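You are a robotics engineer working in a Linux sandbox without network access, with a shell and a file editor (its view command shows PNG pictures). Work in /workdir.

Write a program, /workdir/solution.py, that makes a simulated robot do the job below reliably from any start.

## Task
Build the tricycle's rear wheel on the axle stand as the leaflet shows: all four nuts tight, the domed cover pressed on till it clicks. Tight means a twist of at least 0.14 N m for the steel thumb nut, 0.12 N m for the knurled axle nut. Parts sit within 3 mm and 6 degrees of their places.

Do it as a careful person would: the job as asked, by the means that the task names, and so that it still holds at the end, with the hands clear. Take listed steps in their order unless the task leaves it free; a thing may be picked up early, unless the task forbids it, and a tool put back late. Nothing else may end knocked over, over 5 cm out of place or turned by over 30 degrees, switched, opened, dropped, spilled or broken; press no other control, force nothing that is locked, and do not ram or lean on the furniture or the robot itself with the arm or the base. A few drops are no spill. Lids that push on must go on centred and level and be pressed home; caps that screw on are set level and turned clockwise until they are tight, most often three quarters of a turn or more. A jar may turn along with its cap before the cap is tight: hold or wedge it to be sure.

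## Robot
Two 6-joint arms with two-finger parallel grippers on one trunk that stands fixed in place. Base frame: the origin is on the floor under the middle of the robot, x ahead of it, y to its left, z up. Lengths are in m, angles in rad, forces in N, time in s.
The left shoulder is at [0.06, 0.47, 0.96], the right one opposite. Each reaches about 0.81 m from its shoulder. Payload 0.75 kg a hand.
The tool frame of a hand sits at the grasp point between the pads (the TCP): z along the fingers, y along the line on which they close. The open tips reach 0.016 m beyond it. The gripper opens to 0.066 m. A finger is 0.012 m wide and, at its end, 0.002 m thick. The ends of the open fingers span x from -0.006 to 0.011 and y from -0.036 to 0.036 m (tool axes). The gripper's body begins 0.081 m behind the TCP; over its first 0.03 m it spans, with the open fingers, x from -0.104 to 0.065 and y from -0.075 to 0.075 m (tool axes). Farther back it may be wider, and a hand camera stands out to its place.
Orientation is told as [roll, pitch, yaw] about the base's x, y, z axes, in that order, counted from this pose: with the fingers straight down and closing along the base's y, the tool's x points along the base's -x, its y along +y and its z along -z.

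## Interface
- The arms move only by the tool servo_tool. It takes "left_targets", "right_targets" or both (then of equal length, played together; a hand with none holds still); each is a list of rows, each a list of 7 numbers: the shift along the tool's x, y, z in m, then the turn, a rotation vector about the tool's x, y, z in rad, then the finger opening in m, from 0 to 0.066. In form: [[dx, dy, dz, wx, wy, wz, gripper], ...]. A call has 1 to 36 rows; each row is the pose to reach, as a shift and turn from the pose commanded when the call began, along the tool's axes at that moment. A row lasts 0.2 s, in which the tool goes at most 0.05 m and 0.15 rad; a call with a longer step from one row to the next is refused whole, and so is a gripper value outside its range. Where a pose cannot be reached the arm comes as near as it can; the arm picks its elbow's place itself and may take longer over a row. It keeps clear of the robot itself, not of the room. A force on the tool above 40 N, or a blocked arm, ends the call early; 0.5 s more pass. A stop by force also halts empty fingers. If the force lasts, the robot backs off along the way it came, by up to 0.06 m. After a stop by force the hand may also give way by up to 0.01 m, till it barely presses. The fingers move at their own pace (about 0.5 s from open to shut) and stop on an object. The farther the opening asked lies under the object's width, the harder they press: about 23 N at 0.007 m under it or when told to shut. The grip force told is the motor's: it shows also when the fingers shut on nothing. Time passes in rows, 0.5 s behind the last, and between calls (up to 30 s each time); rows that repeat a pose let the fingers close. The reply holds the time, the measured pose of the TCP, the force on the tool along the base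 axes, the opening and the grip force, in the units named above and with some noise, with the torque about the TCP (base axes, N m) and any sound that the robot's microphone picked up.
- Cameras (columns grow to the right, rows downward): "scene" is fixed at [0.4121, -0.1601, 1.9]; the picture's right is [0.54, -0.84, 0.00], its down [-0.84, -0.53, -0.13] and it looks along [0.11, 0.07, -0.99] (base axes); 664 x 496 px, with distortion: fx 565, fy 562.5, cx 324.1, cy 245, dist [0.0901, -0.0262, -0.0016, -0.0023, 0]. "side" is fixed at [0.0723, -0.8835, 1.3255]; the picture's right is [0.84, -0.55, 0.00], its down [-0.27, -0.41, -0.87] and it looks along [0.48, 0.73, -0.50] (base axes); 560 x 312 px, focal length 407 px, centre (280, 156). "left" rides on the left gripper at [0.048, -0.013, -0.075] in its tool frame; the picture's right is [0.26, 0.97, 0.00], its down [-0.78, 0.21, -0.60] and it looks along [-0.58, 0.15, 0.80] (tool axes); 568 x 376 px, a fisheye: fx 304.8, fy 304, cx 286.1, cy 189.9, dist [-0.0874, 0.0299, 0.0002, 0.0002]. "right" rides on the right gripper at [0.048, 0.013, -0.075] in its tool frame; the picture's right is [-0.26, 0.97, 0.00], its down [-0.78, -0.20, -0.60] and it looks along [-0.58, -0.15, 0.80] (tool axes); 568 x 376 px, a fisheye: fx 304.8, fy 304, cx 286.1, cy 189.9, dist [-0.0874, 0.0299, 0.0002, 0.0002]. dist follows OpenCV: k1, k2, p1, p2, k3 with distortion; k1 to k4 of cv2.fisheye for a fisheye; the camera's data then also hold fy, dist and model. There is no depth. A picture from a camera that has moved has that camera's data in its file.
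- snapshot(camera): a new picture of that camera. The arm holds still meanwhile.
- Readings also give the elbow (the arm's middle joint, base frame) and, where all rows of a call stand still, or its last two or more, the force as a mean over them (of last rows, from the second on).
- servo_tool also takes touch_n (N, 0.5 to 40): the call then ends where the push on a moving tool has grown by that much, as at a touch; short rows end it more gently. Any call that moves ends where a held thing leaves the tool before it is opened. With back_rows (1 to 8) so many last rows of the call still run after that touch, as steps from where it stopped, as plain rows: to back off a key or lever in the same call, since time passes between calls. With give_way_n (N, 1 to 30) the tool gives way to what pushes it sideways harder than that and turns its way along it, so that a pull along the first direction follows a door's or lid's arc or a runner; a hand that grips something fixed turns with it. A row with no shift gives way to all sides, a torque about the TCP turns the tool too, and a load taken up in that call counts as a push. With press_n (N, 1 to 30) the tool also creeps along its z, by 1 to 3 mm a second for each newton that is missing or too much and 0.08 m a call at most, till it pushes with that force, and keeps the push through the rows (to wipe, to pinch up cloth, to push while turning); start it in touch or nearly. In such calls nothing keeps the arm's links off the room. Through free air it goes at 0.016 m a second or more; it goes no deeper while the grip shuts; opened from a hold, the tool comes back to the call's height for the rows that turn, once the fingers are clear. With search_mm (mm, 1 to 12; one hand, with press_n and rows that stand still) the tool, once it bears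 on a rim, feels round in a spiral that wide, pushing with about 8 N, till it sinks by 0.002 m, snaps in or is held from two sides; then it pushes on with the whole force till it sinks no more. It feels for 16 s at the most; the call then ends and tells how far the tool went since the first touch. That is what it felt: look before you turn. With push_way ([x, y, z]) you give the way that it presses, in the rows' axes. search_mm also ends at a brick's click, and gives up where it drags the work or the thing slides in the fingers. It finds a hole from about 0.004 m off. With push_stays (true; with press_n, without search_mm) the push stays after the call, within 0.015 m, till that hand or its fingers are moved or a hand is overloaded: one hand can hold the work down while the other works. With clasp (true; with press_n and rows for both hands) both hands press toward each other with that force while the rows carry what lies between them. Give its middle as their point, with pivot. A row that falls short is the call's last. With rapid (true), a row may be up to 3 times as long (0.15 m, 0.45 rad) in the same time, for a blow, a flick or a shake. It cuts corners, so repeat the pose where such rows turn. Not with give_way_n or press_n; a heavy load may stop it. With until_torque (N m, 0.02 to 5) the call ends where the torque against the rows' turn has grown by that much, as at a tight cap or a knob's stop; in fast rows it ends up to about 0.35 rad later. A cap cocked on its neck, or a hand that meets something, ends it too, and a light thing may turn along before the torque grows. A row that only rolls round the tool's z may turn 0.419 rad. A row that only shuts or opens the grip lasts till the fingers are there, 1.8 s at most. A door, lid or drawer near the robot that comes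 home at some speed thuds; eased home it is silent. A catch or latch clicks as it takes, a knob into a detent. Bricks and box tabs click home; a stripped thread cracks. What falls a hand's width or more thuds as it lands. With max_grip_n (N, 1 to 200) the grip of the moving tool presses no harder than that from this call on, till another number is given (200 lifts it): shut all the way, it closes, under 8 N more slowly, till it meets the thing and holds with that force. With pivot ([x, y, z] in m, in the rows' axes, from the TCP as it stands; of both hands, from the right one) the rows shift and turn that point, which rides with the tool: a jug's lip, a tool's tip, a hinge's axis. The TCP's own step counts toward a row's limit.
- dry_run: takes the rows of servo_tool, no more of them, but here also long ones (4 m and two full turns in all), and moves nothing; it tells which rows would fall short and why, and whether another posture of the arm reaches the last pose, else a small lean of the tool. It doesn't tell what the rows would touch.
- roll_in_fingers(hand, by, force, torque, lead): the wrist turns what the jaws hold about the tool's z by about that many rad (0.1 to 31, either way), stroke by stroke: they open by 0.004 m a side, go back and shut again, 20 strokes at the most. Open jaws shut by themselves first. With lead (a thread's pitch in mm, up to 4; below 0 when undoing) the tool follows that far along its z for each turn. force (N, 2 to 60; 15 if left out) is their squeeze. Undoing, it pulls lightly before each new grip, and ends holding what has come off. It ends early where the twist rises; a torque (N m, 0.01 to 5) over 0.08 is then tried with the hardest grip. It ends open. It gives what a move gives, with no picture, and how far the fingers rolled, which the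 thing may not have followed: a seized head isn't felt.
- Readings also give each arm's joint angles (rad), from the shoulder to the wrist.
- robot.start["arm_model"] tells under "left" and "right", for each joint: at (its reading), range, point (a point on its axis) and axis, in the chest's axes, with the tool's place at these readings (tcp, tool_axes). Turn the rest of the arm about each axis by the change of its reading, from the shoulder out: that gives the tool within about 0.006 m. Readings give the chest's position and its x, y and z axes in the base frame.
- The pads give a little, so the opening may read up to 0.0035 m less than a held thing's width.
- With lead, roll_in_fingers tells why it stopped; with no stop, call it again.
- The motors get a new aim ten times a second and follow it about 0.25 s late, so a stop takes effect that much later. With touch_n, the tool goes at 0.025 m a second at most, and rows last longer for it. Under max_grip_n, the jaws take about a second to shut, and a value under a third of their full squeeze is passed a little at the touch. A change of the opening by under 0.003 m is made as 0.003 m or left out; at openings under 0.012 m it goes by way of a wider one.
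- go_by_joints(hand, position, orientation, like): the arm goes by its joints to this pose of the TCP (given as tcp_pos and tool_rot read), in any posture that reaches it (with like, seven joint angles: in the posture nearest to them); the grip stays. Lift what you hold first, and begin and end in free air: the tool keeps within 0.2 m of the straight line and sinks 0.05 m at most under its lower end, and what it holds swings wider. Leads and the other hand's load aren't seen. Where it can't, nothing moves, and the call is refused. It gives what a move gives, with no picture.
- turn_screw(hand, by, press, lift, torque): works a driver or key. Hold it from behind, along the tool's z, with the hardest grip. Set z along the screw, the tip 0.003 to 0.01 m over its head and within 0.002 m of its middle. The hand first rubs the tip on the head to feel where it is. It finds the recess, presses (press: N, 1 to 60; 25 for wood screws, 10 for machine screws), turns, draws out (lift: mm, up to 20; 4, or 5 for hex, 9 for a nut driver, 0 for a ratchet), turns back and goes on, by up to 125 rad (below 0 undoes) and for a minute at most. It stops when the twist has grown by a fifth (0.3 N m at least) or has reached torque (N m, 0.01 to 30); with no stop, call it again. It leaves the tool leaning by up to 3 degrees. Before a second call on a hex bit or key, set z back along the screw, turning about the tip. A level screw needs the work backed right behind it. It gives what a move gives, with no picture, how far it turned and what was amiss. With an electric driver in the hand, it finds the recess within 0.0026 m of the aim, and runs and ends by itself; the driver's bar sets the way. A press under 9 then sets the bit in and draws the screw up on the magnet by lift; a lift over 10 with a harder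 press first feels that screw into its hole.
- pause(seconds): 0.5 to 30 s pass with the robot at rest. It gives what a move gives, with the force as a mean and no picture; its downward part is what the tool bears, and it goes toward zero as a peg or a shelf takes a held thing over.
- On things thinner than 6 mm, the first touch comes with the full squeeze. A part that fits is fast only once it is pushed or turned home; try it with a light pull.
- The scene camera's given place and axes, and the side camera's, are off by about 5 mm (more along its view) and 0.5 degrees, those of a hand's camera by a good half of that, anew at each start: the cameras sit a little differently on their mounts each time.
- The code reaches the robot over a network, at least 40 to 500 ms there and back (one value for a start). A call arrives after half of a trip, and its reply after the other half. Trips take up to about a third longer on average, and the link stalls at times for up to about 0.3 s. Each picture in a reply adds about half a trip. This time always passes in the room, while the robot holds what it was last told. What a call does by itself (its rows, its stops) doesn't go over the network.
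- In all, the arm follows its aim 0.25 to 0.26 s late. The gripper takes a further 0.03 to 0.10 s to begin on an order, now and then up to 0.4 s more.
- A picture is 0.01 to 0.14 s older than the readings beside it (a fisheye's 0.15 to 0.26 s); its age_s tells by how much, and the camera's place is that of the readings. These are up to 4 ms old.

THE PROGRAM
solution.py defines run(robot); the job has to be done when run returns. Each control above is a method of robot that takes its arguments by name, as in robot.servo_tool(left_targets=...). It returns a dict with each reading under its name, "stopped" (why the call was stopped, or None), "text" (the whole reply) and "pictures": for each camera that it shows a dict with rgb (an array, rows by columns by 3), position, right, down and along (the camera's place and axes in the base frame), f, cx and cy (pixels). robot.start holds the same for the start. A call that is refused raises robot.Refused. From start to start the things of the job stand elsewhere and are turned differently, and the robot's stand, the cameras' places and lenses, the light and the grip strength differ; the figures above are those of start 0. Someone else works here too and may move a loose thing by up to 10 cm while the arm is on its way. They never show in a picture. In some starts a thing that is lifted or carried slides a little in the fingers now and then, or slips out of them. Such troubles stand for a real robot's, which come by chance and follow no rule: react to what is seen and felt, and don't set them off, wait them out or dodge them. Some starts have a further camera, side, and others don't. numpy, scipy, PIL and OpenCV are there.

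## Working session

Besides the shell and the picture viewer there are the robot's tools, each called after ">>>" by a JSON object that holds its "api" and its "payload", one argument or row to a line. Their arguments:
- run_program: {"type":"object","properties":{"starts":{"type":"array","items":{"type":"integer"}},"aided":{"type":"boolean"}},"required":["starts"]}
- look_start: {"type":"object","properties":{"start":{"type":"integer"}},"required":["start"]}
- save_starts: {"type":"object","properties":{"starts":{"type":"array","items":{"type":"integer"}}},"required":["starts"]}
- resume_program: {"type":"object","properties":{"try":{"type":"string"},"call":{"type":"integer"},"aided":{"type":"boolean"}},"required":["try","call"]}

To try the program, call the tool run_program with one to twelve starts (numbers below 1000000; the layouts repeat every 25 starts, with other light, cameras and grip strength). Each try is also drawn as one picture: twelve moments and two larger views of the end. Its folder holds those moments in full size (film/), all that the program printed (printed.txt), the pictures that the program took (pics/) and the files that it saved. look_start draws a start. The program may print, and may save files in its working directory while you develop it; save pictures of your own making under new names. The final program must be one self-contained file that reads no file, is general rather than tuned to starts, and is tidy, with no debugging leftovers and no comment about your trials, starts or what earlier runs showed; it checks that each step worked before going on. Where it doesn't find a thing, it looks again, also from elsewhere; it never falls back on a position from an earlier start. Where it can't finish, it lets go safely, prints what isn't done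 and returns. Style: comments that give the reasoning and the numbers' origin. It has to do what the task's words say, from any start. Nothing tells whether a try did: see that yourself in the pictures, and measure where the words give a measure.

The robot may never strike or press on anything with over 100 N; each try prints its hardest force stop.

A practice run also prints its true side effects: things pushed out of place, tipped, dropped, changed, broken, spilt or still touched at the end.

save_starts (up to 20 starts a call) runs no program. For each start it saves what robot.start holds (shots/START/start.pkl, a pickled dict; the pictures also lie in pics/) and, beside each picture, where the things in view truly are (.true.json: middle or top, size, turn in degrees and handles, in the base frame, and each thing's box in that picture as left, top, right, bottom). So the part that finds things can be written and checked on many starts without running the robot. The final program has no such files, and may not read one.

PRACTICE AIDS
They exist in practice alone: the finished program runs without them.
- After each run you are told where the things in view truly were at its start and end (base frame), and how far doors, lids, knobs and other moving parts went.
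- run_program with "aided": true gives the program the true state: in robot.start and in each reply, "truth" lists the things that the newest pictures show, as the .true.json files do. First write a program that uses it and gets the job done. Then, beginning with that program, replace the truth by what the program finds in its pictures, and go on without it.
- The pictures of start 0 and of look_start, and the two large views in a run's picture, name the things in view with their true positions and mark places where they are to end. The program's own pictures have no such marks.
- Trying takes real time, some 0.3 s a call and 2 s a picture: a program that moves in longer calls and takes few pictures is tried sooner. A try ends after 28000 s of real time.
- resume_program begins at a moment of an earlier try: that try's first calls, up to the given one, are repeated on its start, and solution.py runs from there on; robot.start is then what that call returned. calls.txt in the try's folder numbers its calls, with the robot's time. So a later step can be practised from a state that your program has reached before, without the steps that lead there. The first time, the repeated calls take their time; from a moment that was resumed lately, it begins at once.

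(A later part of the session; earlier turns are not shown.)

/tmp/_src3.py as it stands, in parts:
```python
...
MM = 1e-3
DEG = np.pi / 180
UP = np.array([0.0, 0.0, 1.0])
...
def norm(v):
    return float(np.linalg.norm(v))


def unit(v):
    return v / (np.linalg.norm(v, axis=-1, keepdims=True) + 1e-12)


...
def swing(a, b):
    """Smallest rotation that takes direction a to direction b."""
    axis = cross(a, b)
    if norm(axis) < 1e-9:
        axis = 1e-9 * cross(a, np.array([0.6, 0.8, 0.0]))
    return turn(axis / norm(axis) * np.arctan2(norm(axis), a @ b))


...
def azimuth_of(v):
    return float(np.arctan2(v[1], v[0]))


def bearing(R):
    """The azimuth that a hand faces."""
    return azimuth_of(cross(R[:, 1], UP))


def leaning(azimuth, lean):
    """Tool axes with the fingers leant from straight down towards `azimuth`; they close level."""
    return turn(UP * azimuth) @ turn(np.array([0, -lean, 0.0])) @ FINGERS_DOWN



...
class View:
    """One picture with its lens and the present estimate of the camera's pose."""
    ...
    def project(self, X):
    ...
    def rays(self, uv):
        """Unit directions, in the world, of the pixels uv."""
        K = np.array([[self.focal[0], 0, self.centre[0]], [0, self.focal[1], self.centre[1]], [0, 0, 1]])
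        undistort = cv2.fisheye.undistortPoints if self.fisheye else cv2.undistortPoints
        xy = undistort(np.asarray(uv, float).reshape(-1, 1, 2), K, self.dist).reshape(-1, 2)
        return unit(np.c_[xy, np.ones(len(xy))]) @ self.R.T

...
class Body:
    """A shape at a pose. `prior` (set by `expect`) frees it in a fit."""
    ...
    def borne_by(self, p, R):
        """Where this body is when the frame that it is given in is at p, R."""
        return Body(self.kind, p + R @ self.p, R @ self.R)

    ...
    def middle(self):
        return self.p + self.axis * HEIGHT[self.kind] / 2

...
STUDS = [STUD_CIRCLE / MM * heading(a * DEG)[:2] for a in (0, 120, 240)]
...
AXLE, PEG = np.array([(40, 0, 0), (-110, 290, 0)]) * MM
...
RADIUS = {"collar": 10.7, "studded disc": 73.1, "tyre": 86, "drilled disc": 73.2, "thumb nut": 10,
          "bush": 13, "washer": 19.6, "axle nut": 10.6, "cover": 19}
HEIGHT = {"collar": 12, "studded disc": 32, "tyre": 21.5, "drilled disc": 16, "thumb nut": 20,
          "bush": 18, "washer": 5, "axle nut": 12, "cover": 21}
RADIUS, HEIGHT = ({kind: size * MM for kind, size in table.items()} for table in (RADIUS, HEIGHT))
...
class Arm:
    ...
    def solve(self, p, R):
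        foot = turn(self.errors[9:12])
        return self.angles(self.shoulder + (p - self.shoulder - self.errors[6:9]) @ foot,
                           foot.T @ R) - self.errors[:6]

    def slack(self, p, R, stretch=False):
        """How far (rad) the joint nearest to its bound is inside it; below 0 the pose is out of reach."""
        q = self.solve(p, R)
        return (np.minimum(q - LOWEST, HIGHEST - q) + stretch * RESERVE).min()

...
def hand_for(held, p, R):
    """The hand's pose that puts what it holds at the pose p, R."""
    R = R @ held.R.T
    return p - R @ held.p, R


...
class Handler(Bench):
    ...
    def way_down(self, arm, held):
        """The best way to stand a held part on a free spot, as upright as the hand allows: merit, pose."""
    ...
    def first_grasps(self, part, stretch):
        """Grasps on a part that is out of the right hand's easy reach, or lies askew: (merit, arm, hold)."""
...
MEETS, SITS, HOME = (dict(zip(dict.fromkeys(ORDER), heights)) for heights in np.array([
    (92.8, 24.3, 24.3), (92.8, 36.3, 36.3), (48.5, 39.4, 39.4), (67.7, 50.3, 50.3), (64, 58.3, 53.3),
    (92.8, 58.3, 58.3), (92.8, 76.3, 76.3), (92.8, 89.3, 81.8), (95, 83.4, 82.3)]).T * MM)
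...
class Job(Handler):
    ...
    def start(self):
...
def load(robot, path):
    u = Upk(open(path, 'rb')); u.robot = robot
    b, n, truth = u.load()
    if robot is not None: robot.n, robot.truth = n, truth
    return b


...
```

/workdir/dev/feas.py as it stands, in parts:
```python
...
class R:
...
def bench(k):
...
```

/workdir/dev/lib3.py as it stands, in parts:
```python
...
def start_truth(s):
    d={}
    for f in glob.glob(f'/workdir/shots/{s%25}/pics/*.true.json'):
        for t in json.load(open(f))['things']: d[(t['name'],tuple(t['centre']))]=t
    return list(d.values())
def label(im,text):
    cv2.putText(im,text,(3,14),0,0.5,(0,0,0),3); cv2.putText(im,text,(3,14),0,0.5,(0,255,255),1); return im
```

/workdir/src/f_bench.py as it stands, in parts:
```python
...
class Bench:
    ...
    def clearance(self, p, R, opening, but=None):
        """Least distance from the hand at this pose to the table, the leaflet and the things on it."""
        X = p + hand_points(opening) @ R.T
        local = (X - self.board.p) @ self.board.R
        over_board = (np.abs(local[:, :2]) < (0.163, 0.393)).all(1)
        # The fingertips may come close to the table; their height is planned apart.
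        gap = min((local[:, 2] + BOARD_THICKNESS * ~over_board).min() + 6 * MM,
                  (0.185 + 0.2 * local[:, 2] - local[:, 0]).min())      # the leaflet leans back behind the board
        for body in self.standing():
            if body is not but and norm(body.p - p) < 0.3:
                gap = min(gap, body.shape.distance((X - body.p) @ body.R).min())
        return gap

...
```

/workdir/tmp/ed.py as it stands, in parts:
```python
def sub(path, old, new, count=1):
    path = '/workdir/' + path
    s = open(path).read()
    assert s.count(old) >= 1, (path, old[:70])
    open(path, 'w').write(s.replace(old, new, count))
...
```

```bash
cd /workdir; cat dev/harness.py; cat dev/feas.py; cat dev/lib3.py; cat tmp/ed.py; cat tmp/vw.py
```

```text
# ===================================================================== dev harness
import pickle, os, time, sys, traceback
np.set_printoptions(precision=1, suppress=True, linewidth=200)
NAME={'black axle collar':'collar','studded wheel disc':'studded disc','solid tyre':'tyre','drilled wheel disc':'drilled disc','nylon wheel bush':'bush','thick axle washer':'washer','steel thumb nut':'thumb nut','knurled axle nut':'axle nut','domed axle cover':'cover','axle stand':'stand','wheel board':'board'}


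class Log:
    def __init__(s, robot):
        s.r, s.start, s.Refused, s.n, s.log, s.truth, s.t = robot, robot.start, robot.Refused, 0, [], {}, 0
        s.pic, s.first_truth = 0, None
        s.take(robot.start)

    def take(s, rep):
        s.t = rep.get('t', s.t)
        s.last_truth = rep.get('truth') or []
        for t in s.last_truth:
            if t['name'] not in s.truth: s.truth[t['name']] = t

    def __getattr__(s, n):
        if n.startswith('__'): raise AttributeError(n)
        def f(**kw):
            rep = getattr(s.r, n)(**kw)
            s.n += 1
            s.take(rep)
            s.log.append(dict(n=s.n, call=n, kw=kw, rep={k: v for k, v in rep.items() if k != 'pictures'}))
            if rep.get('stopped') and 'torque grew' not in rep['stopped']: print('!  [%d] stopped: %s' % (s.n, rep['stopped'][:110]))
            if rep.get('heard'): print('%s  [%d] heard %s' % (' ' if rep['heard'] == 'snap' else '!', s.n, rep['heard']))
            return rep
        return f


class Pk(pickle.Pickler):
    def persistent_id(s, o):
        if isinstance(o, Log): return ('robot',)
        if isinstance(o, View) and not getattr(o, 'keep', 0): return ('none',)
        if isinstance(o, Shape) and any(v is o for v in SHAPES.values()): return ('shape', [k for k, v in SHAPES.items() if v is o][0])
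        if isinstance(o, type) and o.__name__ in ('Shape', 'Bench', 'Handler', 'Arm', 'Body', 'View', 'Job') : return ('class', o.__name__)
        return None


class Upk(pickle.Unpickler):
    def persistent_load(s, i):
        return None if i[0] == 'none' else s.robot if i[0] == 'robot' else SHAPES[i[1]] if i[0] == 'shape' else globals()[i[1]]


def save(b, tag):
    with open('state_%s.pkl' % tag, 'wb') as f: Pk(f).dump((b, b.robot.n, b.robot.truth))
    print('== state %s at call %d, t=%.0f, cpu=%.0f' % (tag, b.robot.n, b.robot.t, time.process_time()))


def load(robot, path):
    u = Upk(open(path, 'rb')); u.robot = robot
    b, n, truth = u.load()
    if robot is not None: robot.n, robot.truth = n, truth
    return b


def true_of(b, p):
    w = b.robot.truth['thick axle washer']['centre']
    S = np.array([w[0] + 0.15, w[1] - 0.23, 0.7487])
    yaw = wrap(azimuth_of(b.board.R[:, 0]), np.pi)
    return S + turn(-UP * yaw) @ (p - b.board.p - b.board.R @ AXLE)


def compare(b, things):
    for t in things:
        k = NAME.get(t['name'])
        if k in (None, 'stand', 'board'): continue
        c = [x for x in b.loose if x.kind == k]
        x = min(c, key=lambda x: norm(true_of(b, x.middle) - t['centre']), default=None)
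        if x is None or norm(true_of(b, x.middle) - t['centre']) > 0.03: print('   MISSING', k, t['centre'], t.get('tilt'))
        else:
            e = (true_of(b, x.middle) - t['centre']) * 1e3
            tl = x.tilt / DEG
            if k in EITHER_WAY_UP: tl = min(tl, 180 - tl)
            if norm(e[:2]) > 2 or abs(e[2]) > 2.5 or abs(tl - (t.get('tilt') or 0)) > 4: print('   %s err %s tilt %.0f/%s m %.2f' % (k, e, tl, t.get('tilt'), x.match))
    if len(b.loose + b.built) != 11: print('   count', len(b.loose + b.built), [x.kind for x in b.loose])


def show(view, bodies, name, scale=2, crop=None, hiders=(), gain=1.0):
    im = np.clip(view.rgb[..., ::-1] * gain, 0, 255).astype(np.uint8)
    x0, y0, x1, y1 = [int(c) for c in crop] if crop is not None else (0, 0, view.width, view.height)
    x0 = max(x0, 0); y0 = max(y0, 0)
    im = cv2.resize(im[y0:y1, x0:x1], None, fx=scale, fy=scale, interpolation=cv2.INTER_CUBIC)
    for i, b in enumerate(bodies):
        l, uv, n, num = visible_edges(view, b, list(bodies) + list(hiders))
        for u in uv:
            c = ((u - (x0, y0) + 0.5) * scale - 0.5)
            cv2.circle(im, (int(c[0] * 16), int(c[1] * 16)), 12 if scale >= 2 else 8, [(255, 255, 0), (255, 0, 255), (0, 255, 0), (0, 255, 255)][i % 4], -1, cv2.LINE_AA, 4)
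    if name: cv2.imwrite(name + '.jpg', im, [cv2.IMWRITE_JPEG_QUALITY, 92])
    return im


_look = Bench.look
def look(self, arm, *a, **k):
    view = _look(self, arm, *a, **k)
    view.call = self.robot.n
    with open('view_%03d.pkl' % view.call, 'wb') as f:
        v = copy.copy(view); v.rgb = np.clip(v.rgb, 0, 255).astype(np.uint8); v.smooth = v.field = None; v.keep = 1
        Pk(f).dump((v, self))
    return view
Bench.look = look


class Tee:
    """everything goes to out.txt; only lines that start with ! are printed"""
    def __init__(s, out): s.out, s.f, s.buf = out, open('out.txt', 'w'), ''
    def write(s, t):
        s.f.write(t); s.f.flush(); s.buf += t
        while '\n' in s.buf:
            line, s.buf = s.buf.split('\n', 1)
            if line.startswith(('!', 'Trying', 'Stopped', 'The ')): s.out.write(line + '\n')
    def flush(s): pass


_run = run
def run(robot):
    pickle.dump(robot.start, open('start.pkl', 'wb'))
    robot = Log(robot)
    sys.stdout = Tee(sys.stdout)
    try:
        go(robot)
    except Exception:
        traceback.print_exc(file=sys.stdout); print('! crashed', traceback.format_exc().split('\n')[-2])
    finally:
        pickle.dump(robot.log, open('log.pkl', 'wb'))
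        print('!end: calls %d t=%.0f cpu=%.0f' % (robot.n, robot.t, time.process_time()))


def truth_of(b, body):
    e = true_of(b, body.middle)
    c = [t for t in b.robot.last_truth if NAME.get(t['name']) == body.kind]
    t = min(c, key=lambda t: norm(e - t['centre']), default=None)
    if t is None: return ''
    return 'est-true %s z %.1f tilt %s yaw %s' % ((e - t['centre']) * 1e3, t['foot_top_z'][0] * 1e3 - 748.7, t['tilt'], t['yaw'])


def trace(cls, name, before=None, after=None):
    f = getattr(cls, name)
    def g(self, *a, **k):
        x = before(self, *a, **k) if before else None
        r = f(self, *a, **k)
        if after: after(self, x, r, *a, **k)
        return r
    setattr(cls, name, g)

def say(b, *a): print(' [%d]' % b.robot.n, *a)
def frame(arm): return turn(UP * bearing(arm.pose()[1]))

def t_survey(b, x, r):
    say(b, 'survey: missing', b.missing())
    if b.robot.first_truth and not b.built and not hasattr(b, 'surveyed'): b.surveyed = 1; compare(b, b.robot.first_truth)
trace(Bench, 'survey', after=t_survey)
def t_board(b, x, r, pic): b.robot.first_truth = b.robot.last_truth
trace(Bench, 'find_board', after=t_board)
def t_place(b, x, r, arm, view, *a):
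    if not view.placed: say(b, 'view not placed')
    elif norm(b.axle - x) > 1.2 * MM: say(b, 'stand shifted', (b.axle - x) / MM, 'match %.2f/%.2f' % (view.match, view.stand.match))
trace(Bench, 'place', lambda b, *a: b.axle.copy(), t_place)
def t_pick(b, arm, part, held, giver=None):
    R = hand_for(held, part.p, part.R)[1]
    say(b, 'pick', part.kind, arm.side, 'at', (part.p - b.axle) / MM, 'tilt %.0f' % (part.tilt / DEG), 'slant %.0f az %.0f' % (np.arccos(-held.R[2, 2]) / DEG, bearing(R) / DEG), 'seat ease %.2f' % (b.best_seat(held, b.seats(part.kind))[0] if b.seats(part.kind) else -1))
trace(Handler, 'pick', t_pick)
def t_close(b, x, r, arm, kind):
    if not getattr(b, 'screwing', 0): say(b, '  closed %.1f of %.1f' % (arm.width / MM, GRIPS[kind][0] / MM), b.robot.log[-1]['rep'][arm.side + '_gripper_force'], 'moved', (arm.pose()[0] - x) @ frame(arm) / MM)
trace(Handler, 'close_on', lambda b, arm, kind: arm.pose()[0], t_close)
def t_hold(b, old, body, arm):
    R = arm.pose()[1]
    say(b, '  hold m %.2f/%.2f n %d' % (body.match, body.all_round, body.seen), 'shift', R @ (arm.held.middle - old.middle) @ frame(arm) / MM, 'turn', R @ rotvec(arm.held.R @ old.R.T) @ frame(arm) / DEG, 'w %.1f' % (arm.width / MM), truth_of(b, b.held(arm)[0]))
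trace(Handler, 'check_hold', lambda b, arm: arm.held, t_hold)
trace(Handler, 'set_down', lambda b, arm: say(b, 'set down', arm.side))
def t_settle(arm, n, r, p, R, *a):
    e = (arm.pose()[0] - p) @ frame(arm) / MM
    print('      settle', arm.robot.n - n, e, rotvec(arm.pose()[1] @ R.T) @ frame(arm) / DEG) if norm(e) > 1.5 and arm.robot.n - n else 0
    STATS.append((arm.robot.n - n, norm(e)))
STATS = []
trace(Arm, 'settle', lambda arm, *a: arm.robot.n, t_settle)
def where(b, seat):
    h, = b.held(b.right); s = b.on_wheel(seat, 0); F = frame(b.right)
    return '%s tilt %s' % ((h.p - s.p) @ F / MM, rotvec(h.R @ s.R.T) @ F / DEG)
trace(Job, 'put_on', lambda b, seat: say(b, 'put on', seat.kind, 'ease %.2f' % b.best_seat(b.right.held, [seat])[0], 'angle %.0f' % (b.angle_of(seat) / DEG) * (seat.kind == 'thumb nut')))
for _n in ('line_up', 'wiggle', 'slide_on'):
    trace(Job, _n, after=lambda b, x, r, seat, *a, n=_n: say(b, ' ', n, where(b, seat)))
def t_gauge(b, x, part, view, seat):
    say(b, '  gauge', part and 'm %.2f/%.2f n %d %s tilt %.1f %s' % (part.match, part.all_round, part.seen, (part.p - b.on_wheel(seat, 0).p) / MM, part.tilt / DEG, truth_of(b, part)))
trace(Job, 'gauge', after=t_gauge)
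def t_glide(b, x, r, held, place, azimuth, **k):
    arm = b.right; p, R = arm.pose(); rep = b.robot.log[-1]['rep']
    d = (p - b.hand_on(held, place, bearing(R))[0]) @ turn(UP * azimuth_of(place - arm.shoulder)) / MM
    if not r or norm(d) > globals().get('DMIN', 7) or k.get('until_torque', 0) > 0.07 or not getattr(b, 'screwing', 0):
        say(b, '  glide', k.get('until_torque', ''), 'STOP' * (not r), 'az %.0f -> %.0f (%.0f)' % (x / DEG, bearing(R) / DEG, azimuth / DEG), d, 'Tz %.2f w %.1f t %.1f' % (rep['right_torque'][2], arm.width / MM, rep['t']))
    b.turned = getattr(b, 'turned', 0) + (x - bearing(R)) * (arm.opening == 0)
trace(Job, 'glide', lambda b, *a, **k: bearing(b.right.pose()[1]), t_glide)
def t_screw(b, *a): b.screwing, b.turned = 1, 0; say(b, 'screw')
def t_screwed(b, *a): b.screwing = 0; say(b, 'tight after %.1f turns' % (b.turned / 2 / np.pi))
trace(Job, 'screw', t_screw, t_screwed)
trace(Job, 'turn_wheel', lambda b, seat, h, by: say(b, 'turn wheel from %.0f by %.0f' % (b.angle_of(seat) / DEG, by / DEG)), lambda b, x, r, seat, h, by: say(b, '  now at %.0f' % (b.angle_of(seat) / DEG)))
trace(Job, 'press_dome', lambda b, seat: print('! press dome'))
trace(Arm, 'push', lambda arm, f: print('   push', f) if norm(f) else 0)
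trace(Job, 'enter', after=lambda b, x, r, seat: save(b, '%02d' % len(b.built)))
trace(Job, 'start', after=lambda b, x, r: save(b, '00'))
trace(Job, 'recover', lambda b: save(b, 'mishap%d' % b.robot.n))

def final(b):
    """truth of the finished wheel"""
    b.robot.snapshot(camera='scene'); T = b.robot.last_truth
    S = [t for t in T if t['name'] == 'axle stand']
    s = np.array(STATS); print('settles', len(s), 'mean tries %.2f' % s[:, 0].mean(), 'err pct', np.percentile(s[:, 1], (50, 90, 100))) if len(s) else 0
    for t in T:
        if NAME.get(t['name']): print('  truth', NAME[t['name']], (np.array(t['centre']) - true_of(b, b.axle)) * 1e3, 'tilt', t['tilt'], 'z %.1f' % (t['foot_top_z'][0] * 1e3 - 748.7))
trace(Job, 'finish', after=lambda b, x, r: final(b) if b.robot.truth else 0)

def resume(robot, path, recover=False):
    b = load(robot, path)
    robot.first_truth = None
    try:
        if recover: b.recover()
        for kind in ORDER[len(b.built):]: b.mount(kind)
        print('The wheel is built')
    except Trouble as t: print('Stopped', t)
    b.finish()
import sys; sys.path.insert(0,'/workdir/dev')
from lib3 import *
class R:
    n=0
    def __init__(s,k): s.start=pickle.load(open('/workdir/shots/%d/start.pkl'%k,'rb'))
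def bench(k):
    b=Job(R(k)); T=start_truth(k); w=[t for t in T if t['name']=='thick axle washer'][0]['centre']
    S=np.array([w[0]+.15,w[1]-.23,.7487]); p=S-AXLE
    b.board,b.pegs,b.stand,b.wheel=(Body(kind,p+pl) for kind,pl in (("board",np.zeros(3)),("pegs",PEG),("stand",AXLE),("wheel",AXLE)))
    for t in T:
        kind=NAME.get(t['name'])
        if kind in (None,'stand','board'): continue
        c=np.array(t['centre']); tl=(t.get('tilt') or 0)*DEG
        if any(norm(x.middle-c)<.005 for x in b.loose): continue
        ax=UP*np.cos(tl)+b.on_board(c)[1]*np.sin(tl)
        b.loose.append(Body(kind,c-ax*HEIGHT[kind]/2,swing(UP,ax)@turn(UP*t['yaw']*DEG)))
    return b
def plan(b,kind):
    out=[]; part=[x for x in b.loose if x.kind==kind][0]; seats=b.seats(kind)
    for i in range(5):
        try: arm,held=b.choose_grasp(part,seats)
        except Trouble as t: out.append('NOGRASP'); b.loose.remove(part); return out,seats[0]
        p,R_=hand_for(held,part.p,part.R); e=b.ease(arm,p,R_,GRIPS[kind][0]+PLAY,part)
        out.append('%s%.0f'%(arm.side[0].upper(),np.arccos(-held.R[2,2])/DEG)+('(%.2f)'%e)*int(e<.12)); b.loose.remove(part)
        if kind=='tyre' and arm is b.left and held.p[1]<0: out.append('over'); return out,seats[0]
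        if arm is b.right:
            e,seat=b.best_seat(held,seats)
            if e>0: out.append('[%.2f]'%e*int(e<.12)); return out,seat
        m,p,R_=b.way_down(arm,held)
        if m<-5: out.append('NOSPOT'); return out,seats[0]
        x=held.borne_by(p,R_); tl=x.tilt
        if tl>3*DEG: out.append('t%.0f'%(tl/DEG))
        ax=UP if tl<40*DEG else -UP if tl>140*DEG else unit(x.axis*(1,1,0))
        if kind in EITHER_WAY_UP and ax[2]<0: ax=UP
        mid=np.r_[x.middle[:2],b.board.p[2]+(HEIGHT[kind]/2 if abs(ax[2])>.5 else RADIUS[kind])]
        part=Body(kind,mid-ax*HEIGHT[kind]/2,swing(x.axis,ax)@x.R); b.loose.append(part)
    out.append('LOOP'); b.loose.remove(part); return out,seats[0]
import lib3; lib3.save=lambda *a:0
if __name__=='__main__':
  for k in map(int,sys.argv[1:]):
    b=bench(k); line='%2d d%.2f n%d '%(k,norm((b.axle-b.right.shoulder)[:2]),len(b.loose))
    for kind in ORDER:
        if not any(x.kind==kind for x in b.loose): line+=' ?'+kind; continue
        if kind=='thumb nut':
            s=b.free_studs()[0]; b.turned_to(s,50*DEG,0)
        out,seat=plan(b,kind); line+=' |'+kind[:2]+' '+''.join(out)
        if kind in NUTS:
            place=b.turned_to(seat,WORK_ANGLE,HOME[kind])
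            _,f,l=max((b.sweep(grasp(kind,0,s),place,45*DEG) for s in SLANTS),key=lambda w:w[0]); line+=' sw%.0f'%((f-l)/DEG)
        b.enter(seat)
    print(line,flush=True)
import sys,glob,json,pickle,os,time
sys.path.insert(0,'/workdir/dev')
from plot import *
_src='\n'.join(open(f).read() for f in sorted(glob.glob('/workdir/src/*.py'))+['/workdir/dev/harness.py'])
open('/tmp/_src3.py','w').write(_src)
exec(compile(_src,'/tmp/_src3.py','exec'),globals())
Bench.look=_look
def load_view(f):
    u=Upk(open(f,'rb')); u.robot=None; v,b=u.load()
    v.rgb=v.rgb.astype(np.float32); v.smooth=cv2.GaussianBlur(v.rgb,(0,0),0.6); return v,b
def views_of(run): return sorted(glob.glob(run+'/view_*.pkl'))
def load_pic(f):
    d=json.load(open(f[:-4]+'.json')); d['rgb']=cv2.imread(f)[...,::-1].copy(); return d
def pics(run,cam=None):
    return sorted(glob.glob(run+'/pics/*_%s.png'%(cam or '*')),key=lambda f:int(os.path.basename(f).split('_')[0]))
def start_truth(s):
    d={}
    for f in glob.glob(f'/workdir/shots/{s%25}/pics/*.true.json'):
        for t in json.load(open(f))['things']: d[(t['name'],tuple(t['centre']))]=t
    return list(d.values())
def label(im,text):
    cv2.putText(im,text,(3,14),0,0.5,(0,0,0),3); cv2.putText(im,text,(3,14),0,0.5,(0,255,255),1); return im
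def sub(path, old, new, count=1):
    path = '/workdir/' + path
    s = open(path).read()
    assert s.count(old) >= 1, (path, old[:70])
    open(path, 'w').write(s.replace(old, new, count))
def between(path, start, end, new):
    path = '/workdir/' + path
    s = open(path).read()
    a = s.index(start); b = s.index(end, a) if end else len(s)
    open(path, 'w').write(s[:a] + new + s[b:])
import sys; sys.path.insert(0,'/workdir/dev')
from lib3 import *
run=glob.glob('/workdir/runs/%03d_*'%int(sys.argv[1]))[0]
ims=[]
for n in sys.argv[2:]:
    v,b=load_view(run+'/view_%03d.pkl'%int(n))
    ims.append(label(show(v,[b.board]+b.things(),None,1),'%s m%.2f'%(n,v.match)))
    print(n,'stand',(b.axle-b.board.p)@b.board.R*1e3,'placed',v.placed,[(x.kind,np.round((x.p-b.axle)*1e3),round(x.tilt/DEG)) for x in b.loose if norm(x.p-v.p)<0.2])
while len(ims)%2 and len(ims)>1: ims.append(0*ims[0])
cv2.imwrite('/workdir/tmp/p.png',np.vstack([np.hstack(ims[i:i+2]) for i in range(0,len(ims),2)]))
```

```bash
cd /workdir; cat src/a_math.py; python3 - <<'E'
import sys; sys.path.insert(0,'dev')
from lib3 import *
for k in (4,18,13):
    T=start_truth(k); w=[t for t in T if t['name']=='thick axle washer'][0]['centre']
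    S=np.array([w[0]+.15,w[1]-.23,.7487])
    print(k,S)
    for t in T: print('  ',t['name'],np.round((np.array(t['centre'])-S)*1e3),t.get('tilt'),t.get('size'))
E
```

```text
import copy
import itertools

import cv2
import numpy as np
from scipy.ndimage import distance_transform_edt
from scipy.spatial.transform import Rotation

MM = 1e-3
DEG = np.pi / 180
UP = np.array([0.0, 0.0, 1.0])
FINGERS_DOWN = np.diag([-1.0, 1.0, -1.0])   # tool axes at roll = pitch = yaw = 0


# ----------------------------------------------------------------- small maths

def norm(v):
    return float(np.linalg.norm(v))


def unit(v):
    return v / (np.linalg.norm(v, axis=-1, keepdims=True) + 1e-12)


def cross(a, b):
    return a[..., [1, 2, 0]] * b[..., [2, 0, 1]] - a[..., [2, 0, 1]] * b[..., [1, 2, 0]]


def skew(w):
    return np.array([[0, -w[2], w[1]], [w[2], 0, -w[0]], [-w[1], w[0], 0.0]])


def turn(w):
    """Rotation matrix of a rotation vector."""
    angle, K = norm(w), skew(w)
    if angle < 1e-9:
        return np.eye(3) + K
    return np.eye(3) + np.sin(angle) / angle * K + (1 - np.cos(angle)) / angle ** 2 * K @ K


def rotvec(R):
    return Rotation.from_matrix(R).as_rotvec()


def swing(a, b):
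    """Smallest rotation that takes direction a to direction b."""
    axis = cross(a, b)
    if norm(axis) < 1e-9:
        axis = 1e-9 * cross(a, np.array([0.6, 0.8, 0.0]))
    return turn(axis / norm(axis) * np.arctan2(norm(axis), a @ b))


def wrap(angle, period=2 * np.pi):
    return (angle + period / 2) % period - period / 2


def heading(azimuth):
    return np.array([np.cos(azimuth), np.sin(azimuth), 0.0])


def azimuth_of(v):
    return float(np.arctan2(v[1], v[0]))


def bearing(R):
    """The azimuth that a hand faces."""
    return azimuth_of(cross(R[:, 1], UP))


def leaning(azimuth, lean):
    """Tool axes with the fingers leant from straight down towards `azimuth`; they close level."""
    return turn(UP * azimuth) @ turn(np.array([0, -lean, 0.0])) @ FINGERS_DOWN

4 [ 0.5 -0.2  0.7]
   black axle collar [-60. 373.   6.] 0 [0.022, 0.021, 0.012]
   studded wheel disc [  65. -220.   16.] 0 [0.146, 0.144, 0.032]
   solid tyre [ 15. 225.  11.] 0 [0.172, 0.169, 0.022]
   drilled wheel disc [-172. -376.    8.] 0 [0.146, 0.144, 0.016]
   nylon wheel bush [ -7. 357.   9.] 0 [0.026, 0.025, 0.018]
   thick axle washer [-150.  230.   10.] 0 [0.04, 0.038, 0.005]
   steel thumb nut [-181.  -44.   10.] 0 [0.02, 0.02, 0.02]
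   steel thumb nut [ -69. -137.   10.] 0 [0.02, 0.02, 0.02]
   steel thumb nut [ -66. -201.   10.] 0 [0.02, 0.02, 0.02]
   knurled axle nut [-208.  143.    2.] 36 [0.022, 0.022, 0.012]
   domed axle cover [137. -23.   6.] 16 [0.038, 0.038, 0.021]
   wheel board [-40.   0.   3.] 0 [0.78, 0.32, 0.025]
   axle stand [ 0.  0. 46.] 0 [0.13, 0.1, 0.093]
18 [ 0.5 -0.2  0.7]
   black axle collar [-62. 353.   6.] 0 [0.022, 0.021, 0.012]
   studded wheel disc [  36. -195.   16.] 0 [0.146, 0.144, 0.032]
   solid tyre [ 42. 218.  11.] 0 [0.172, 0.169, 0.022]
   drilled wheel disc [-135. -329.    8.] 0 [0.146, 0.144, 0.016]
   nylon wheel bush [-78. 436.   0.] 0 [0.026, 0.025, 0.018]
   thick axle washer [-150.  230.   10.] 0 [0.04, 0.038, 0.005]
   steel thumb nut [-171.   42.   10.] 0 [0.02, 0.02, 0.02]
   steel thumb nut [118.  -7.  10.] 0 [0.02, 0.02, 0.02]
   steel thumb nut [  43. -294.   10.] 0 [0.02, 0.02, 0.02]
   knurled axle nut [-214.  -76.    2.] 90 [0.022, 0.022, 0.012]
   domed axle cover [ -80. -124.   10.] 0 [0.038, 0.038, 0.021]
   wheel board [-40.   0.   3.] 0 [0.78, 0.32, 0.025]
   axle stand [ 0.  0. 46.] 0 [0.13, 0.1, 0.093]
13 [ 0.6 -0.2  0.7]
   black axle collar [  3. 418.  -3.] 0 [0.022, 0.021, 0.012]
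   studded wheel disc [  36. -195.   16.] 0 [0.146, 0.144, 0.032]
   solid tyre [ 11. 257.  11.] 0 [0.172, 0.169, 0.022]
   drilled wheel disc [ -57. -381.    8.] 0 [0.146, 0.144, 0.016]
   nylon wheel bush [-197.  241.    9.] 0 [0.026, 0.025, 0.018]
   thick axle washer [-150.  230.   10.] 0 [0.04, 0.038, 0.005]
   steel thumb nut [-105. -120.   10.] 0 [0.02, 0.02, 0.02]
   steel thumb nut [-176.  -34.   10.] 0 [0.02, 0.02, 0.02]
   steel thumb nut [-235. -207.    1.] 180 [0.02, 0.02, 0.02]
   knurled axle nut [-210.  183.    1.] 29 [0.022, 0.022, 0.012]
   domed axle cover [-151.   97.   10.] 0 [0.038, 0.038, 0.021]
   wheel board [-40.   0.   3.] 0 [0.78, 0.32, 0.025]
   axle stand [ 0.  0. 46.] 0 [0.13, 0.1, 0.093]
```

```bash
cd /workdir; cat > tmp/leaf.py <<'E'
import sys; sys.path.insert(0,'/workdir/dev')
from lib3 import *
ims=[]
for k in (4,18,0,9):
    st=pickle.load(open('/workdir/shots/%d/start.pkl'%k,'rb'))
    T=start_truth(k); w=[t for t in T if t['name']=='thick axle washer'][0]['centre']
    S=np.array([w[0]+.15,w[1]-.23,.7487]); B=S-AXLE
    v=View(st['pictures']['scene'])
    im=np.clip(v.rgb[...,::-1],0,255).astype(np.uint8)
    c=v.project((B+[0.18,0,0])[None])[0].astype(int); x0,y0=max(c[0]-110,0),max(c[1]-90,0)
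    im=cv2.resize(im[y0:y0+160,x0:x0+220],None,fx=2.5,fy=2.5,interpolation=cv2.INTER_CUBIC)
    for x,col in ((.16,(0,255,0)),(.2,(0,0,255)),(.24,(255,0,0)),(.28,(255,0,255))):
        for y in np.arange(-.3,.31,.02):
            u=(v.project((B+[x,y,-.0085])[None])[0]-(x0,y0)+.5)*2.5
            cv2.circle(im,(int(u[0]),int(u[1])),1,col,-1)
    o=np.zeros((400,550,3),np.uint8); o[:im.shape[0],:im.shape[1]]=im
    ims.append(label(o,str(k)))
cv2.imwrite('/workdir/tmp/p.png',np.vstack([np.hstack(ims[:2]),np.hstack(ims[2:])]))
E
python3 tmp/leaf.py
```

```text
(no output)
```

View /workdir/tmp/p.png

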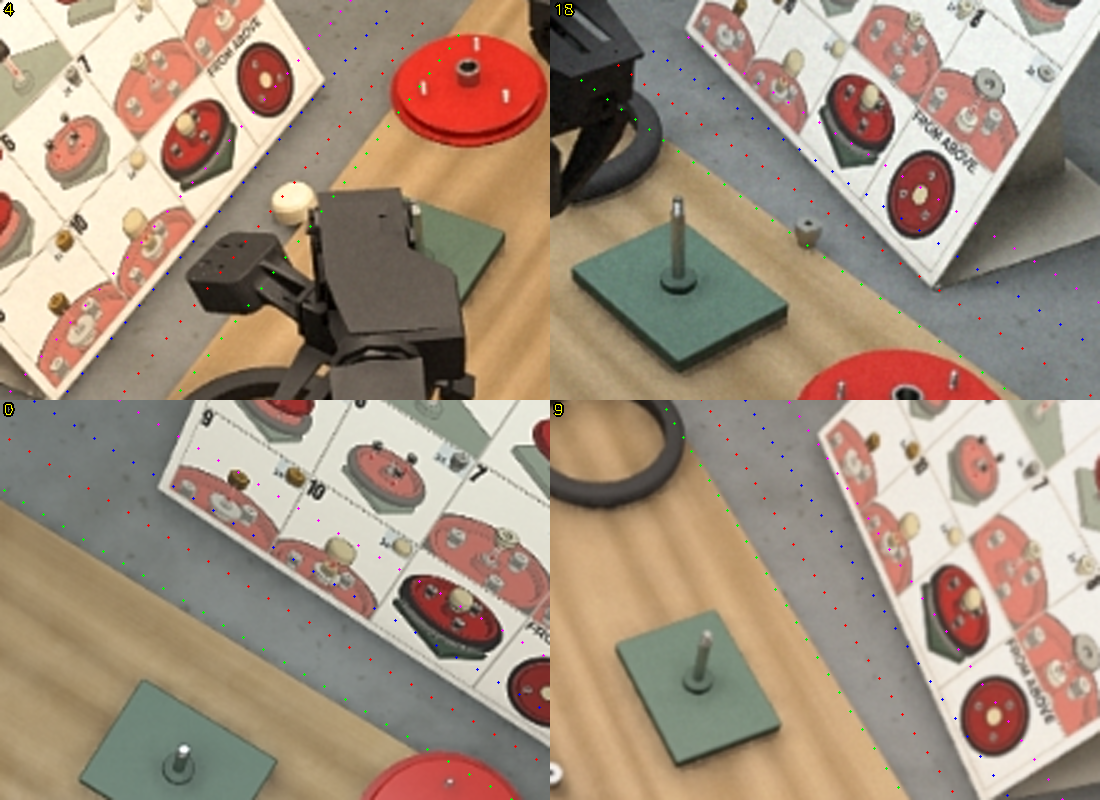

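```bash
cd /workdir/tmp; python3 - <<'E'
from ed import *
sub('src/f_bench.py',"(0.185 + 0.2 * local[:, 2] - local[:, 0]).min())      # the leaflet leans back behind the board","(0.197 + 0.2 * local[:, 2] - local[:, 0]).min())      # the leaflet leans back, 4 cm behind the board")
E
cd ..; python3 dev/feas.py 4 18 13
```

```text
 4 d0.48 n11  |co R40 |st R0 |ty R0 |dr R0 |th R0 sw90 |th R0 sw90 |th R0 sw90 |bu R45 |wa R5 |ax R0 sw90 |co NOGRASP
18 d0.55 n11  |co L10R40 |st R5 |ty R35 |dr R0 |th R0 sw90 |th R23(0.03) sw90 |th R0 sw90 |bu L10R35 |wa R25 |ax R50 sw90 |co R0
13 d0.62 n11  |co L20R25 |st R20 |ty L30over |dr R20 |th R10 sw90 |th R10 sw90 |th R160t110R100t50R100t50R100t50R100t50LOOP sw90 |bu R30 |wa R35 |ax R15 sw90 |co R20
```

```bash
cd /workdir; cat > tmp/leaf.py <<'E'
import sys; sys.path.insert(0,'/workdir/dev')
from lib3 import *
ims=[]
for k in (18,0):
    st=pickle.load(open('/workdir/shots/%d/start.pkl'%k,'rb'))
    print(k,list(st['pictures']))
    for c in ('scene','side'):
        o=np.zeros((500,670,3),np.uint8)
        if c in st['pictures']:
            im=st['pictures'][c]['rgb'][...,::-1][:500,:670]; o[:im.shape[0],:im.shape[1]]=im
        ims.append(label(o,str(k)))
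cv2.imwrite('/workdir/tmp/p.png',np.vstack([np.hstack(ims[:2]),np.hstack(ims[2:])]))
E
python3 tmp/leaf.py; grep -n "def \|^class " src/b_fit.py src/e_find.py
```

```text
18 ['scene', 'right', 'left', 'side']
0 ['scene', 'right', 'left', 'side']
src/b_fit.py:4:class View:
src/b_fit.py:7:    def __init__(self, picture, cast=1.0):
src/b_fit.py:25:    def edges(self):
src/b_fit.py:30:    def project(self, X):
src/b_fit.py:46:    def rays(self, uv):
src/b_fit.py:53:    def on_plane(self, uv, z):
src/b_fit.py:57:    def shows(self, uv, border=3):
src/b_fit.py:62:    def sample(self, uv, image=None):
src/b_fit.py:70:def colour_cast(picture):
src/b_fit.py:80:class Shape:
src/b_fit.py:89:    def __init__(self, tubes=(), boxes=(), rings=(), walls=(), lines=(), bends=()):
src/b_fit.py:97:    def joined(self, other, place, central, names=("tubes", "rings", "walls")):
src/b_fit.py:108:    def outline(self, eye, step):
src/b_fit.py:112:        def straight(a, b):
src/b_fit.py:117:        def spokes(centre, r):
src/b_fit.py:144:    def blocks(self, X, eye, slack=0.15 * MM):
src/b_fit.py:164:    def distance(self, X):
src/b_fit.py:173:class Body:
src/b_fit.py:176:    def __init__(self, kind, p, R=None):
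src/b_fit.py:183:    def copy(self):
src/b_fit.py:186:    def within(self, p, R):
src/b_fit.py:190:    def borne_by(self, p, R):
src/b_fit.py:195:    def middle(self):
src/b_fit.py:199:    def axis(self):
src/b_fit.py:203:    def tilt(self):
src/b_fit.py:207:def expect(thing, shift, tilt, spin=None, axes=np.eye(3)):
src/b_fit.py:215:def visible_edges(view, body, others=(), spacing=3.0):
src/b_fit.py:227:def find_edges(view, uv, normal, reach):
src/b_fit.py:249:def fit(views, bodies, reaches=(5, 3, 2, 1.5), hiders=()):
src/b_fit.py:303:def edge_map(view, blur):
src/b_fit.py:313:def edge_agreement(view, field, uv, normal):
src/e_find.py:11:def top_view(view, image, origin, half, pitch):
src/e_find.py:20:def peaks(score, apart, least, most):
src/e_find.py:27:def has_colour(kind, rgb):
src/e_find.py:39:def colour_places(view, kind, origin, half, yaw=0.0):
src/e_find.py:56:def align_by_wood(view, board, things):
src/e_find.py:80:def blobs(view, origin, half):
src/e_find.py:102:def shifted_to_edges(view, field, body, radius, pitch, others=()):
src/e_find.py:119:def spun_to_edges(view, disc, others, spins):
src/e_find.py:133:def evidence(body):
src/e_find.py:138:def colour_fits(view, body):
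src/e_find.py:143:    def colours(X):
```

View /workdir/tmp/p.png

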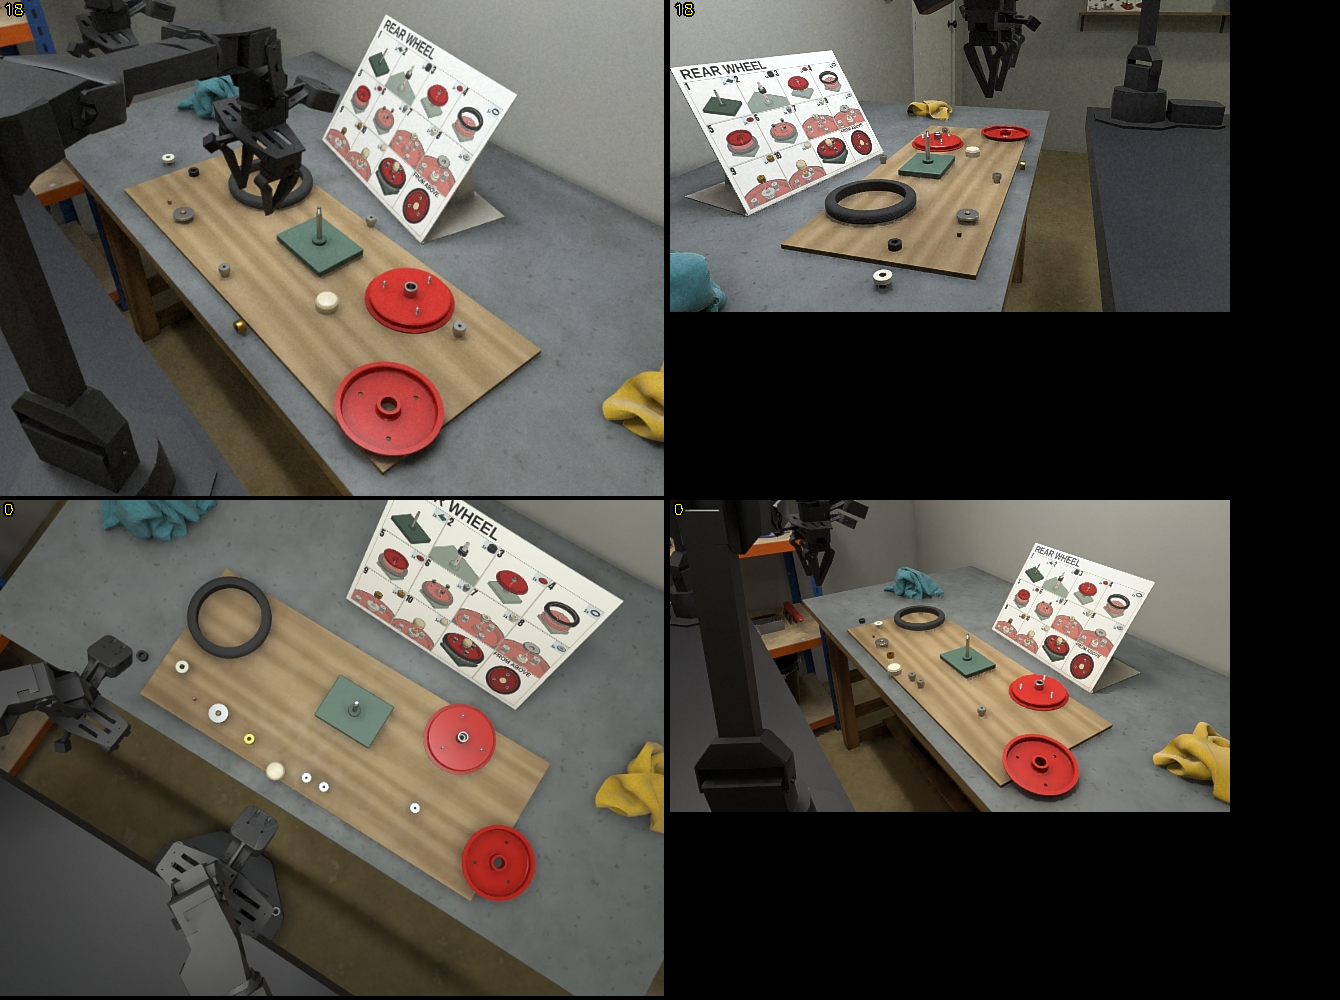

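```bash
cd /workdir; cat > tmp/leaf.py <<'E'
import sys; sys.path.insert(0,'/workdir/dev')
from lib3 import *
for k,pts in ((0,[((516,209),(422,192)),((622,102),(484,83)),((347,98),(323,129))]),(18,[((421,241),(213,155)),((516,95),(163,51)),((323,139),(78,215))])):
    st=pickle.load(open('/workdir/shots/%d/start.pkl'%k,'rb'))
    T=start_truth(k); w=[t for t in T if t['name']=='thick axle washer'][0]['centre']
    B=np.array([w[0]+.15,w[1]-.23,.7487])-AXLE
    vs=[View(st['pictures'][c]) for c in ('scene','side')]
    for pp in pts:
        A=np.zeros((3,3)); b=np.zeros(3)
        for v,u in zip(vs,pp):
            d=unit(v.rays(np.array([u],float))[0]); M=np.eye(3)-np.outer(d,d); A+=M; b+=M@v.p
        print(k,(np.linalg.solve(A,b)-B)*1e3)
E
python3 tmp/leaf.py
```

```text
0 [ 218.6 -278.8   -2.6]
0 [ 369.3 -282.8  252. ]
0 [239.5 143.1  -6.4]
18 [202.7 -89.5 -15.3]
18 [ 344.5 -125.2  247. ]
18 [290.1 313.5 -10.4]
```

```bash
cd /workdir/tmp; python3 - <<'E'
from ed import *
sub('src/f_bench.py',"(0.197 + 0.2 * local[:, 2] - local[:, 0]).min())      # the leaflet leans back, 4 cm behind the board","(0.197 + 0.5 * local[:, 2] - local[:, 0]).min())      # the leaflet leans back from 4 cm behind it")
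E
cd ..; python3 dev/feas.py 4 18; cat > tmp/t13.py <<'E'
import sys; sys.path.insert(0,'/workdir/dev')
from feas import *
b=bench(13)
part=[x for x in b.loose if x.kind=='thumb nut' and x.tilt>3][0]
seats=[Body('thumb nut',np.r_[STUDS[0]*MM,SITS['thumb nut']])]
for i in range(2):
    ws=list(b.first_grasps(part,False))
    for m,arm,held in sorted(ws,key=lambda w:-w[0])[:8]:
        mm,p,R_=b.way_down(arm,held)
        print(i,arm.side,'%.2f'%m,'slant %.0f'%(np.arccos(-held.R[2,2])/DEG),'lean %.0f'%(np.arccos(-hand_for(held,part.p,part.R)[1][2,2])/DEG),'tilt %.0f'%(held.borne_by(p,R_).tilt/DEG),'down lean %.0f'%(np.arccos(-R_[2,2])/DEG),'az %.0f'%((bearing(R_)-azimuth_of(p-arm.shoulder))/DEG),'d %.2f'%norm((p-arm.shoulder)[:2]))
    m,arm,held=max(ws,key=lambda w:w[0]); b.loose.remove(part)
    m,p,R_=b.way_down(arm,held); x=held.borne_by(p,R_); ax=unit(x.axis*(1,1,0))
    mid=np.r_[x.middle[:2],b.board.p[2]+RADIUS['thumb nut']]
    part=Body('thumb nut',mid-ax*HEIGHT['thumb nut']/2,swing(x.axis,ax)@x.R); b.loose.append(part)
    print('axis az rel. outward',(azimuth_of(ax)-azimuth_of(mid-arm.shoulder))/DEG)
E
python3 tmp/t13.py
```

```text
 4 d0.48 n11  |co R40 |st R0 |ty R0 |dr R0 |th R0 sw90 |th R0 sw90 |th R0 sw90 |bu R45 |wa R5 |ax R0 sw90 |co R35(0.03)
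18 d0.55 n11  |co L10R40 |st R5 |ty R35 |dr R0 |th R0 sw90 |th R20(0.00) sw90 |th R0 sw90 |bu L10R35 |wa R25 |ax R50 sw90 |co R0
0 right -1.86 slant 160 lean 20 tilt 110 down lean 50 az -36 d 0.61
0 right -2.12 slant 170 lean 10 tilt 120 down lean 50 az -36 d 0.61
0 right -2.57 slant 180 lean 0 tilt 130 down lean 50 az -36 d 0.61
0 right -2.64 slant 160 lean 20 tilt 129 down lean 31 az 140 d 0.59
0 right -2.91 slant 170 lean 10 tilt 139 down lean 31 az 140 d 0.59
axis az rel. outward -36.23953319478266
1 right -0.18 slant 100 lean 14 tilt 50 down lean 50 az 36 d 0.63
1 right -0.34 slant 110 lean 22 tilt 60 down lean 50 az 36 d 0.63
1 right -0.54 slant 120 lean 30 tilt 70 down lean 50 az 36 d 0.63
1 right -0.86 slant 100 lean 14 tilt 69 down lean 31 az -204 d 0.63
1 right -0.92 slant 130 lean 40 tilt 80 down lean 50 az 36 d 0.63
1 right -1.06 slant 110 lean 20 tilt 79 down lean 31 az -204 d 0.63
1 right -1.27 slant 120 lean 30 tilt 89 down lean 31 az -204 d 0.63
1 right -1.42 slant 140 lean 50 tilt 90 down lean 50 az 36 d 0.63
axis az rel. outward -36.239533194782645
```

```bash
cd /workdir; cat > tmp/t14.py <<'E'
import sys; sys.path.insert(0,'/workdir/dev')
from feas import *
b=bench(13); a=b.right
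for d in np.arange(.3,.76,.05):
    p=a.shoulder*(1,1,0)+[d,0,.765]
    out='%.2f'%d
    for off in (0,30,60,90,120,150):
        ok=[l for l in range(-60,61,5) if min(a.slack(p+UP*h,leaning(off*DEG,l*DEG)) for h in (0,.032))>.03]
        out+='  | %d: %s'%(off,(min(ok),max(ok)) if ok else '-')
    print(out)
E
python3 tmp/t14.py; grep -n "EITHER_WAY_UP\|^SMALL\|^BIG\|^COUNT" src/*.py
```

```text
0.30  | 0: (-60, 5)  | 30: (-60, 30)  | 60: (-60, 40)  | 90: (-60, 50)  | 120: (-60, 45)  | 150: (-60, 10)
0.35  | 0: (-60, 10)  | 30: (-60, 35)  | 60: (-60, 50)  | 90: (-60, 60)  | 120: (-60, 60)  | 150: (-60, 10)
0.40  | 0: (-50, 15)  | 30: (-55, 40)  | 60: (-60, 60)  | 90: (-60, 60)  | 120: (-60, 60)  | 150: (-60, 15)
0.45  | 0: (-35, 15)  | 30: (-40, 50)  | 60: (-55, 60)  | 90: (-60, 60)  | 120: (-60, 55)  | 150: (-60, 40)
0.50  | 0: (-20, 20)  | 30: (-25, 60)  | 60: (-35, 60)  | 90: (-60, 60)  | 120: (-60, 35)  | 150: (-60, 25)
0.55  | 0: (-10, 25)  | 30: (-10, 60)  | 60: (-15, 60)  | 90: (-45, 45)  | 120: (-60, 15)  | 150: (-60, 10)
0.60  | 0: (5, 30)  | 30: (5, 60)  | 60: (10, 60)  | 90: -  | 120: (-60, -10)  | 150: (-60, -5)
0.65  | 0: (20, 35)  | 30: (25, 60)  | 60: -  | 90: -  | 120: -  | 150: (-60, -25)
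0.70  | 0: (40, 40)  | 30: -  | 60: -  | 90: -  | 120: -  | 150: -
0.75  | 0: -  | 30: -  | 60: -  | 90: -  | 120: -  | 150: -
src/e_find.py:5:BIG = ("studded disc", "tyre", "drilled disc")
src/e_find.py:6:SMALL = ("collar", "thumb nut", "bush", "washer", "axle nut", "cover")
src/e_find.py:7:COUNT = {"thumb nut": 3}    # one of each other part
src/e_find.py:8:EITHER_WAY_UP = ("collar", "washer", "axle nut", "tyre")
src/f_bench.py:201:            full = np.pi if kind in EITHER_WAY_UP else 2 * np.pi
```

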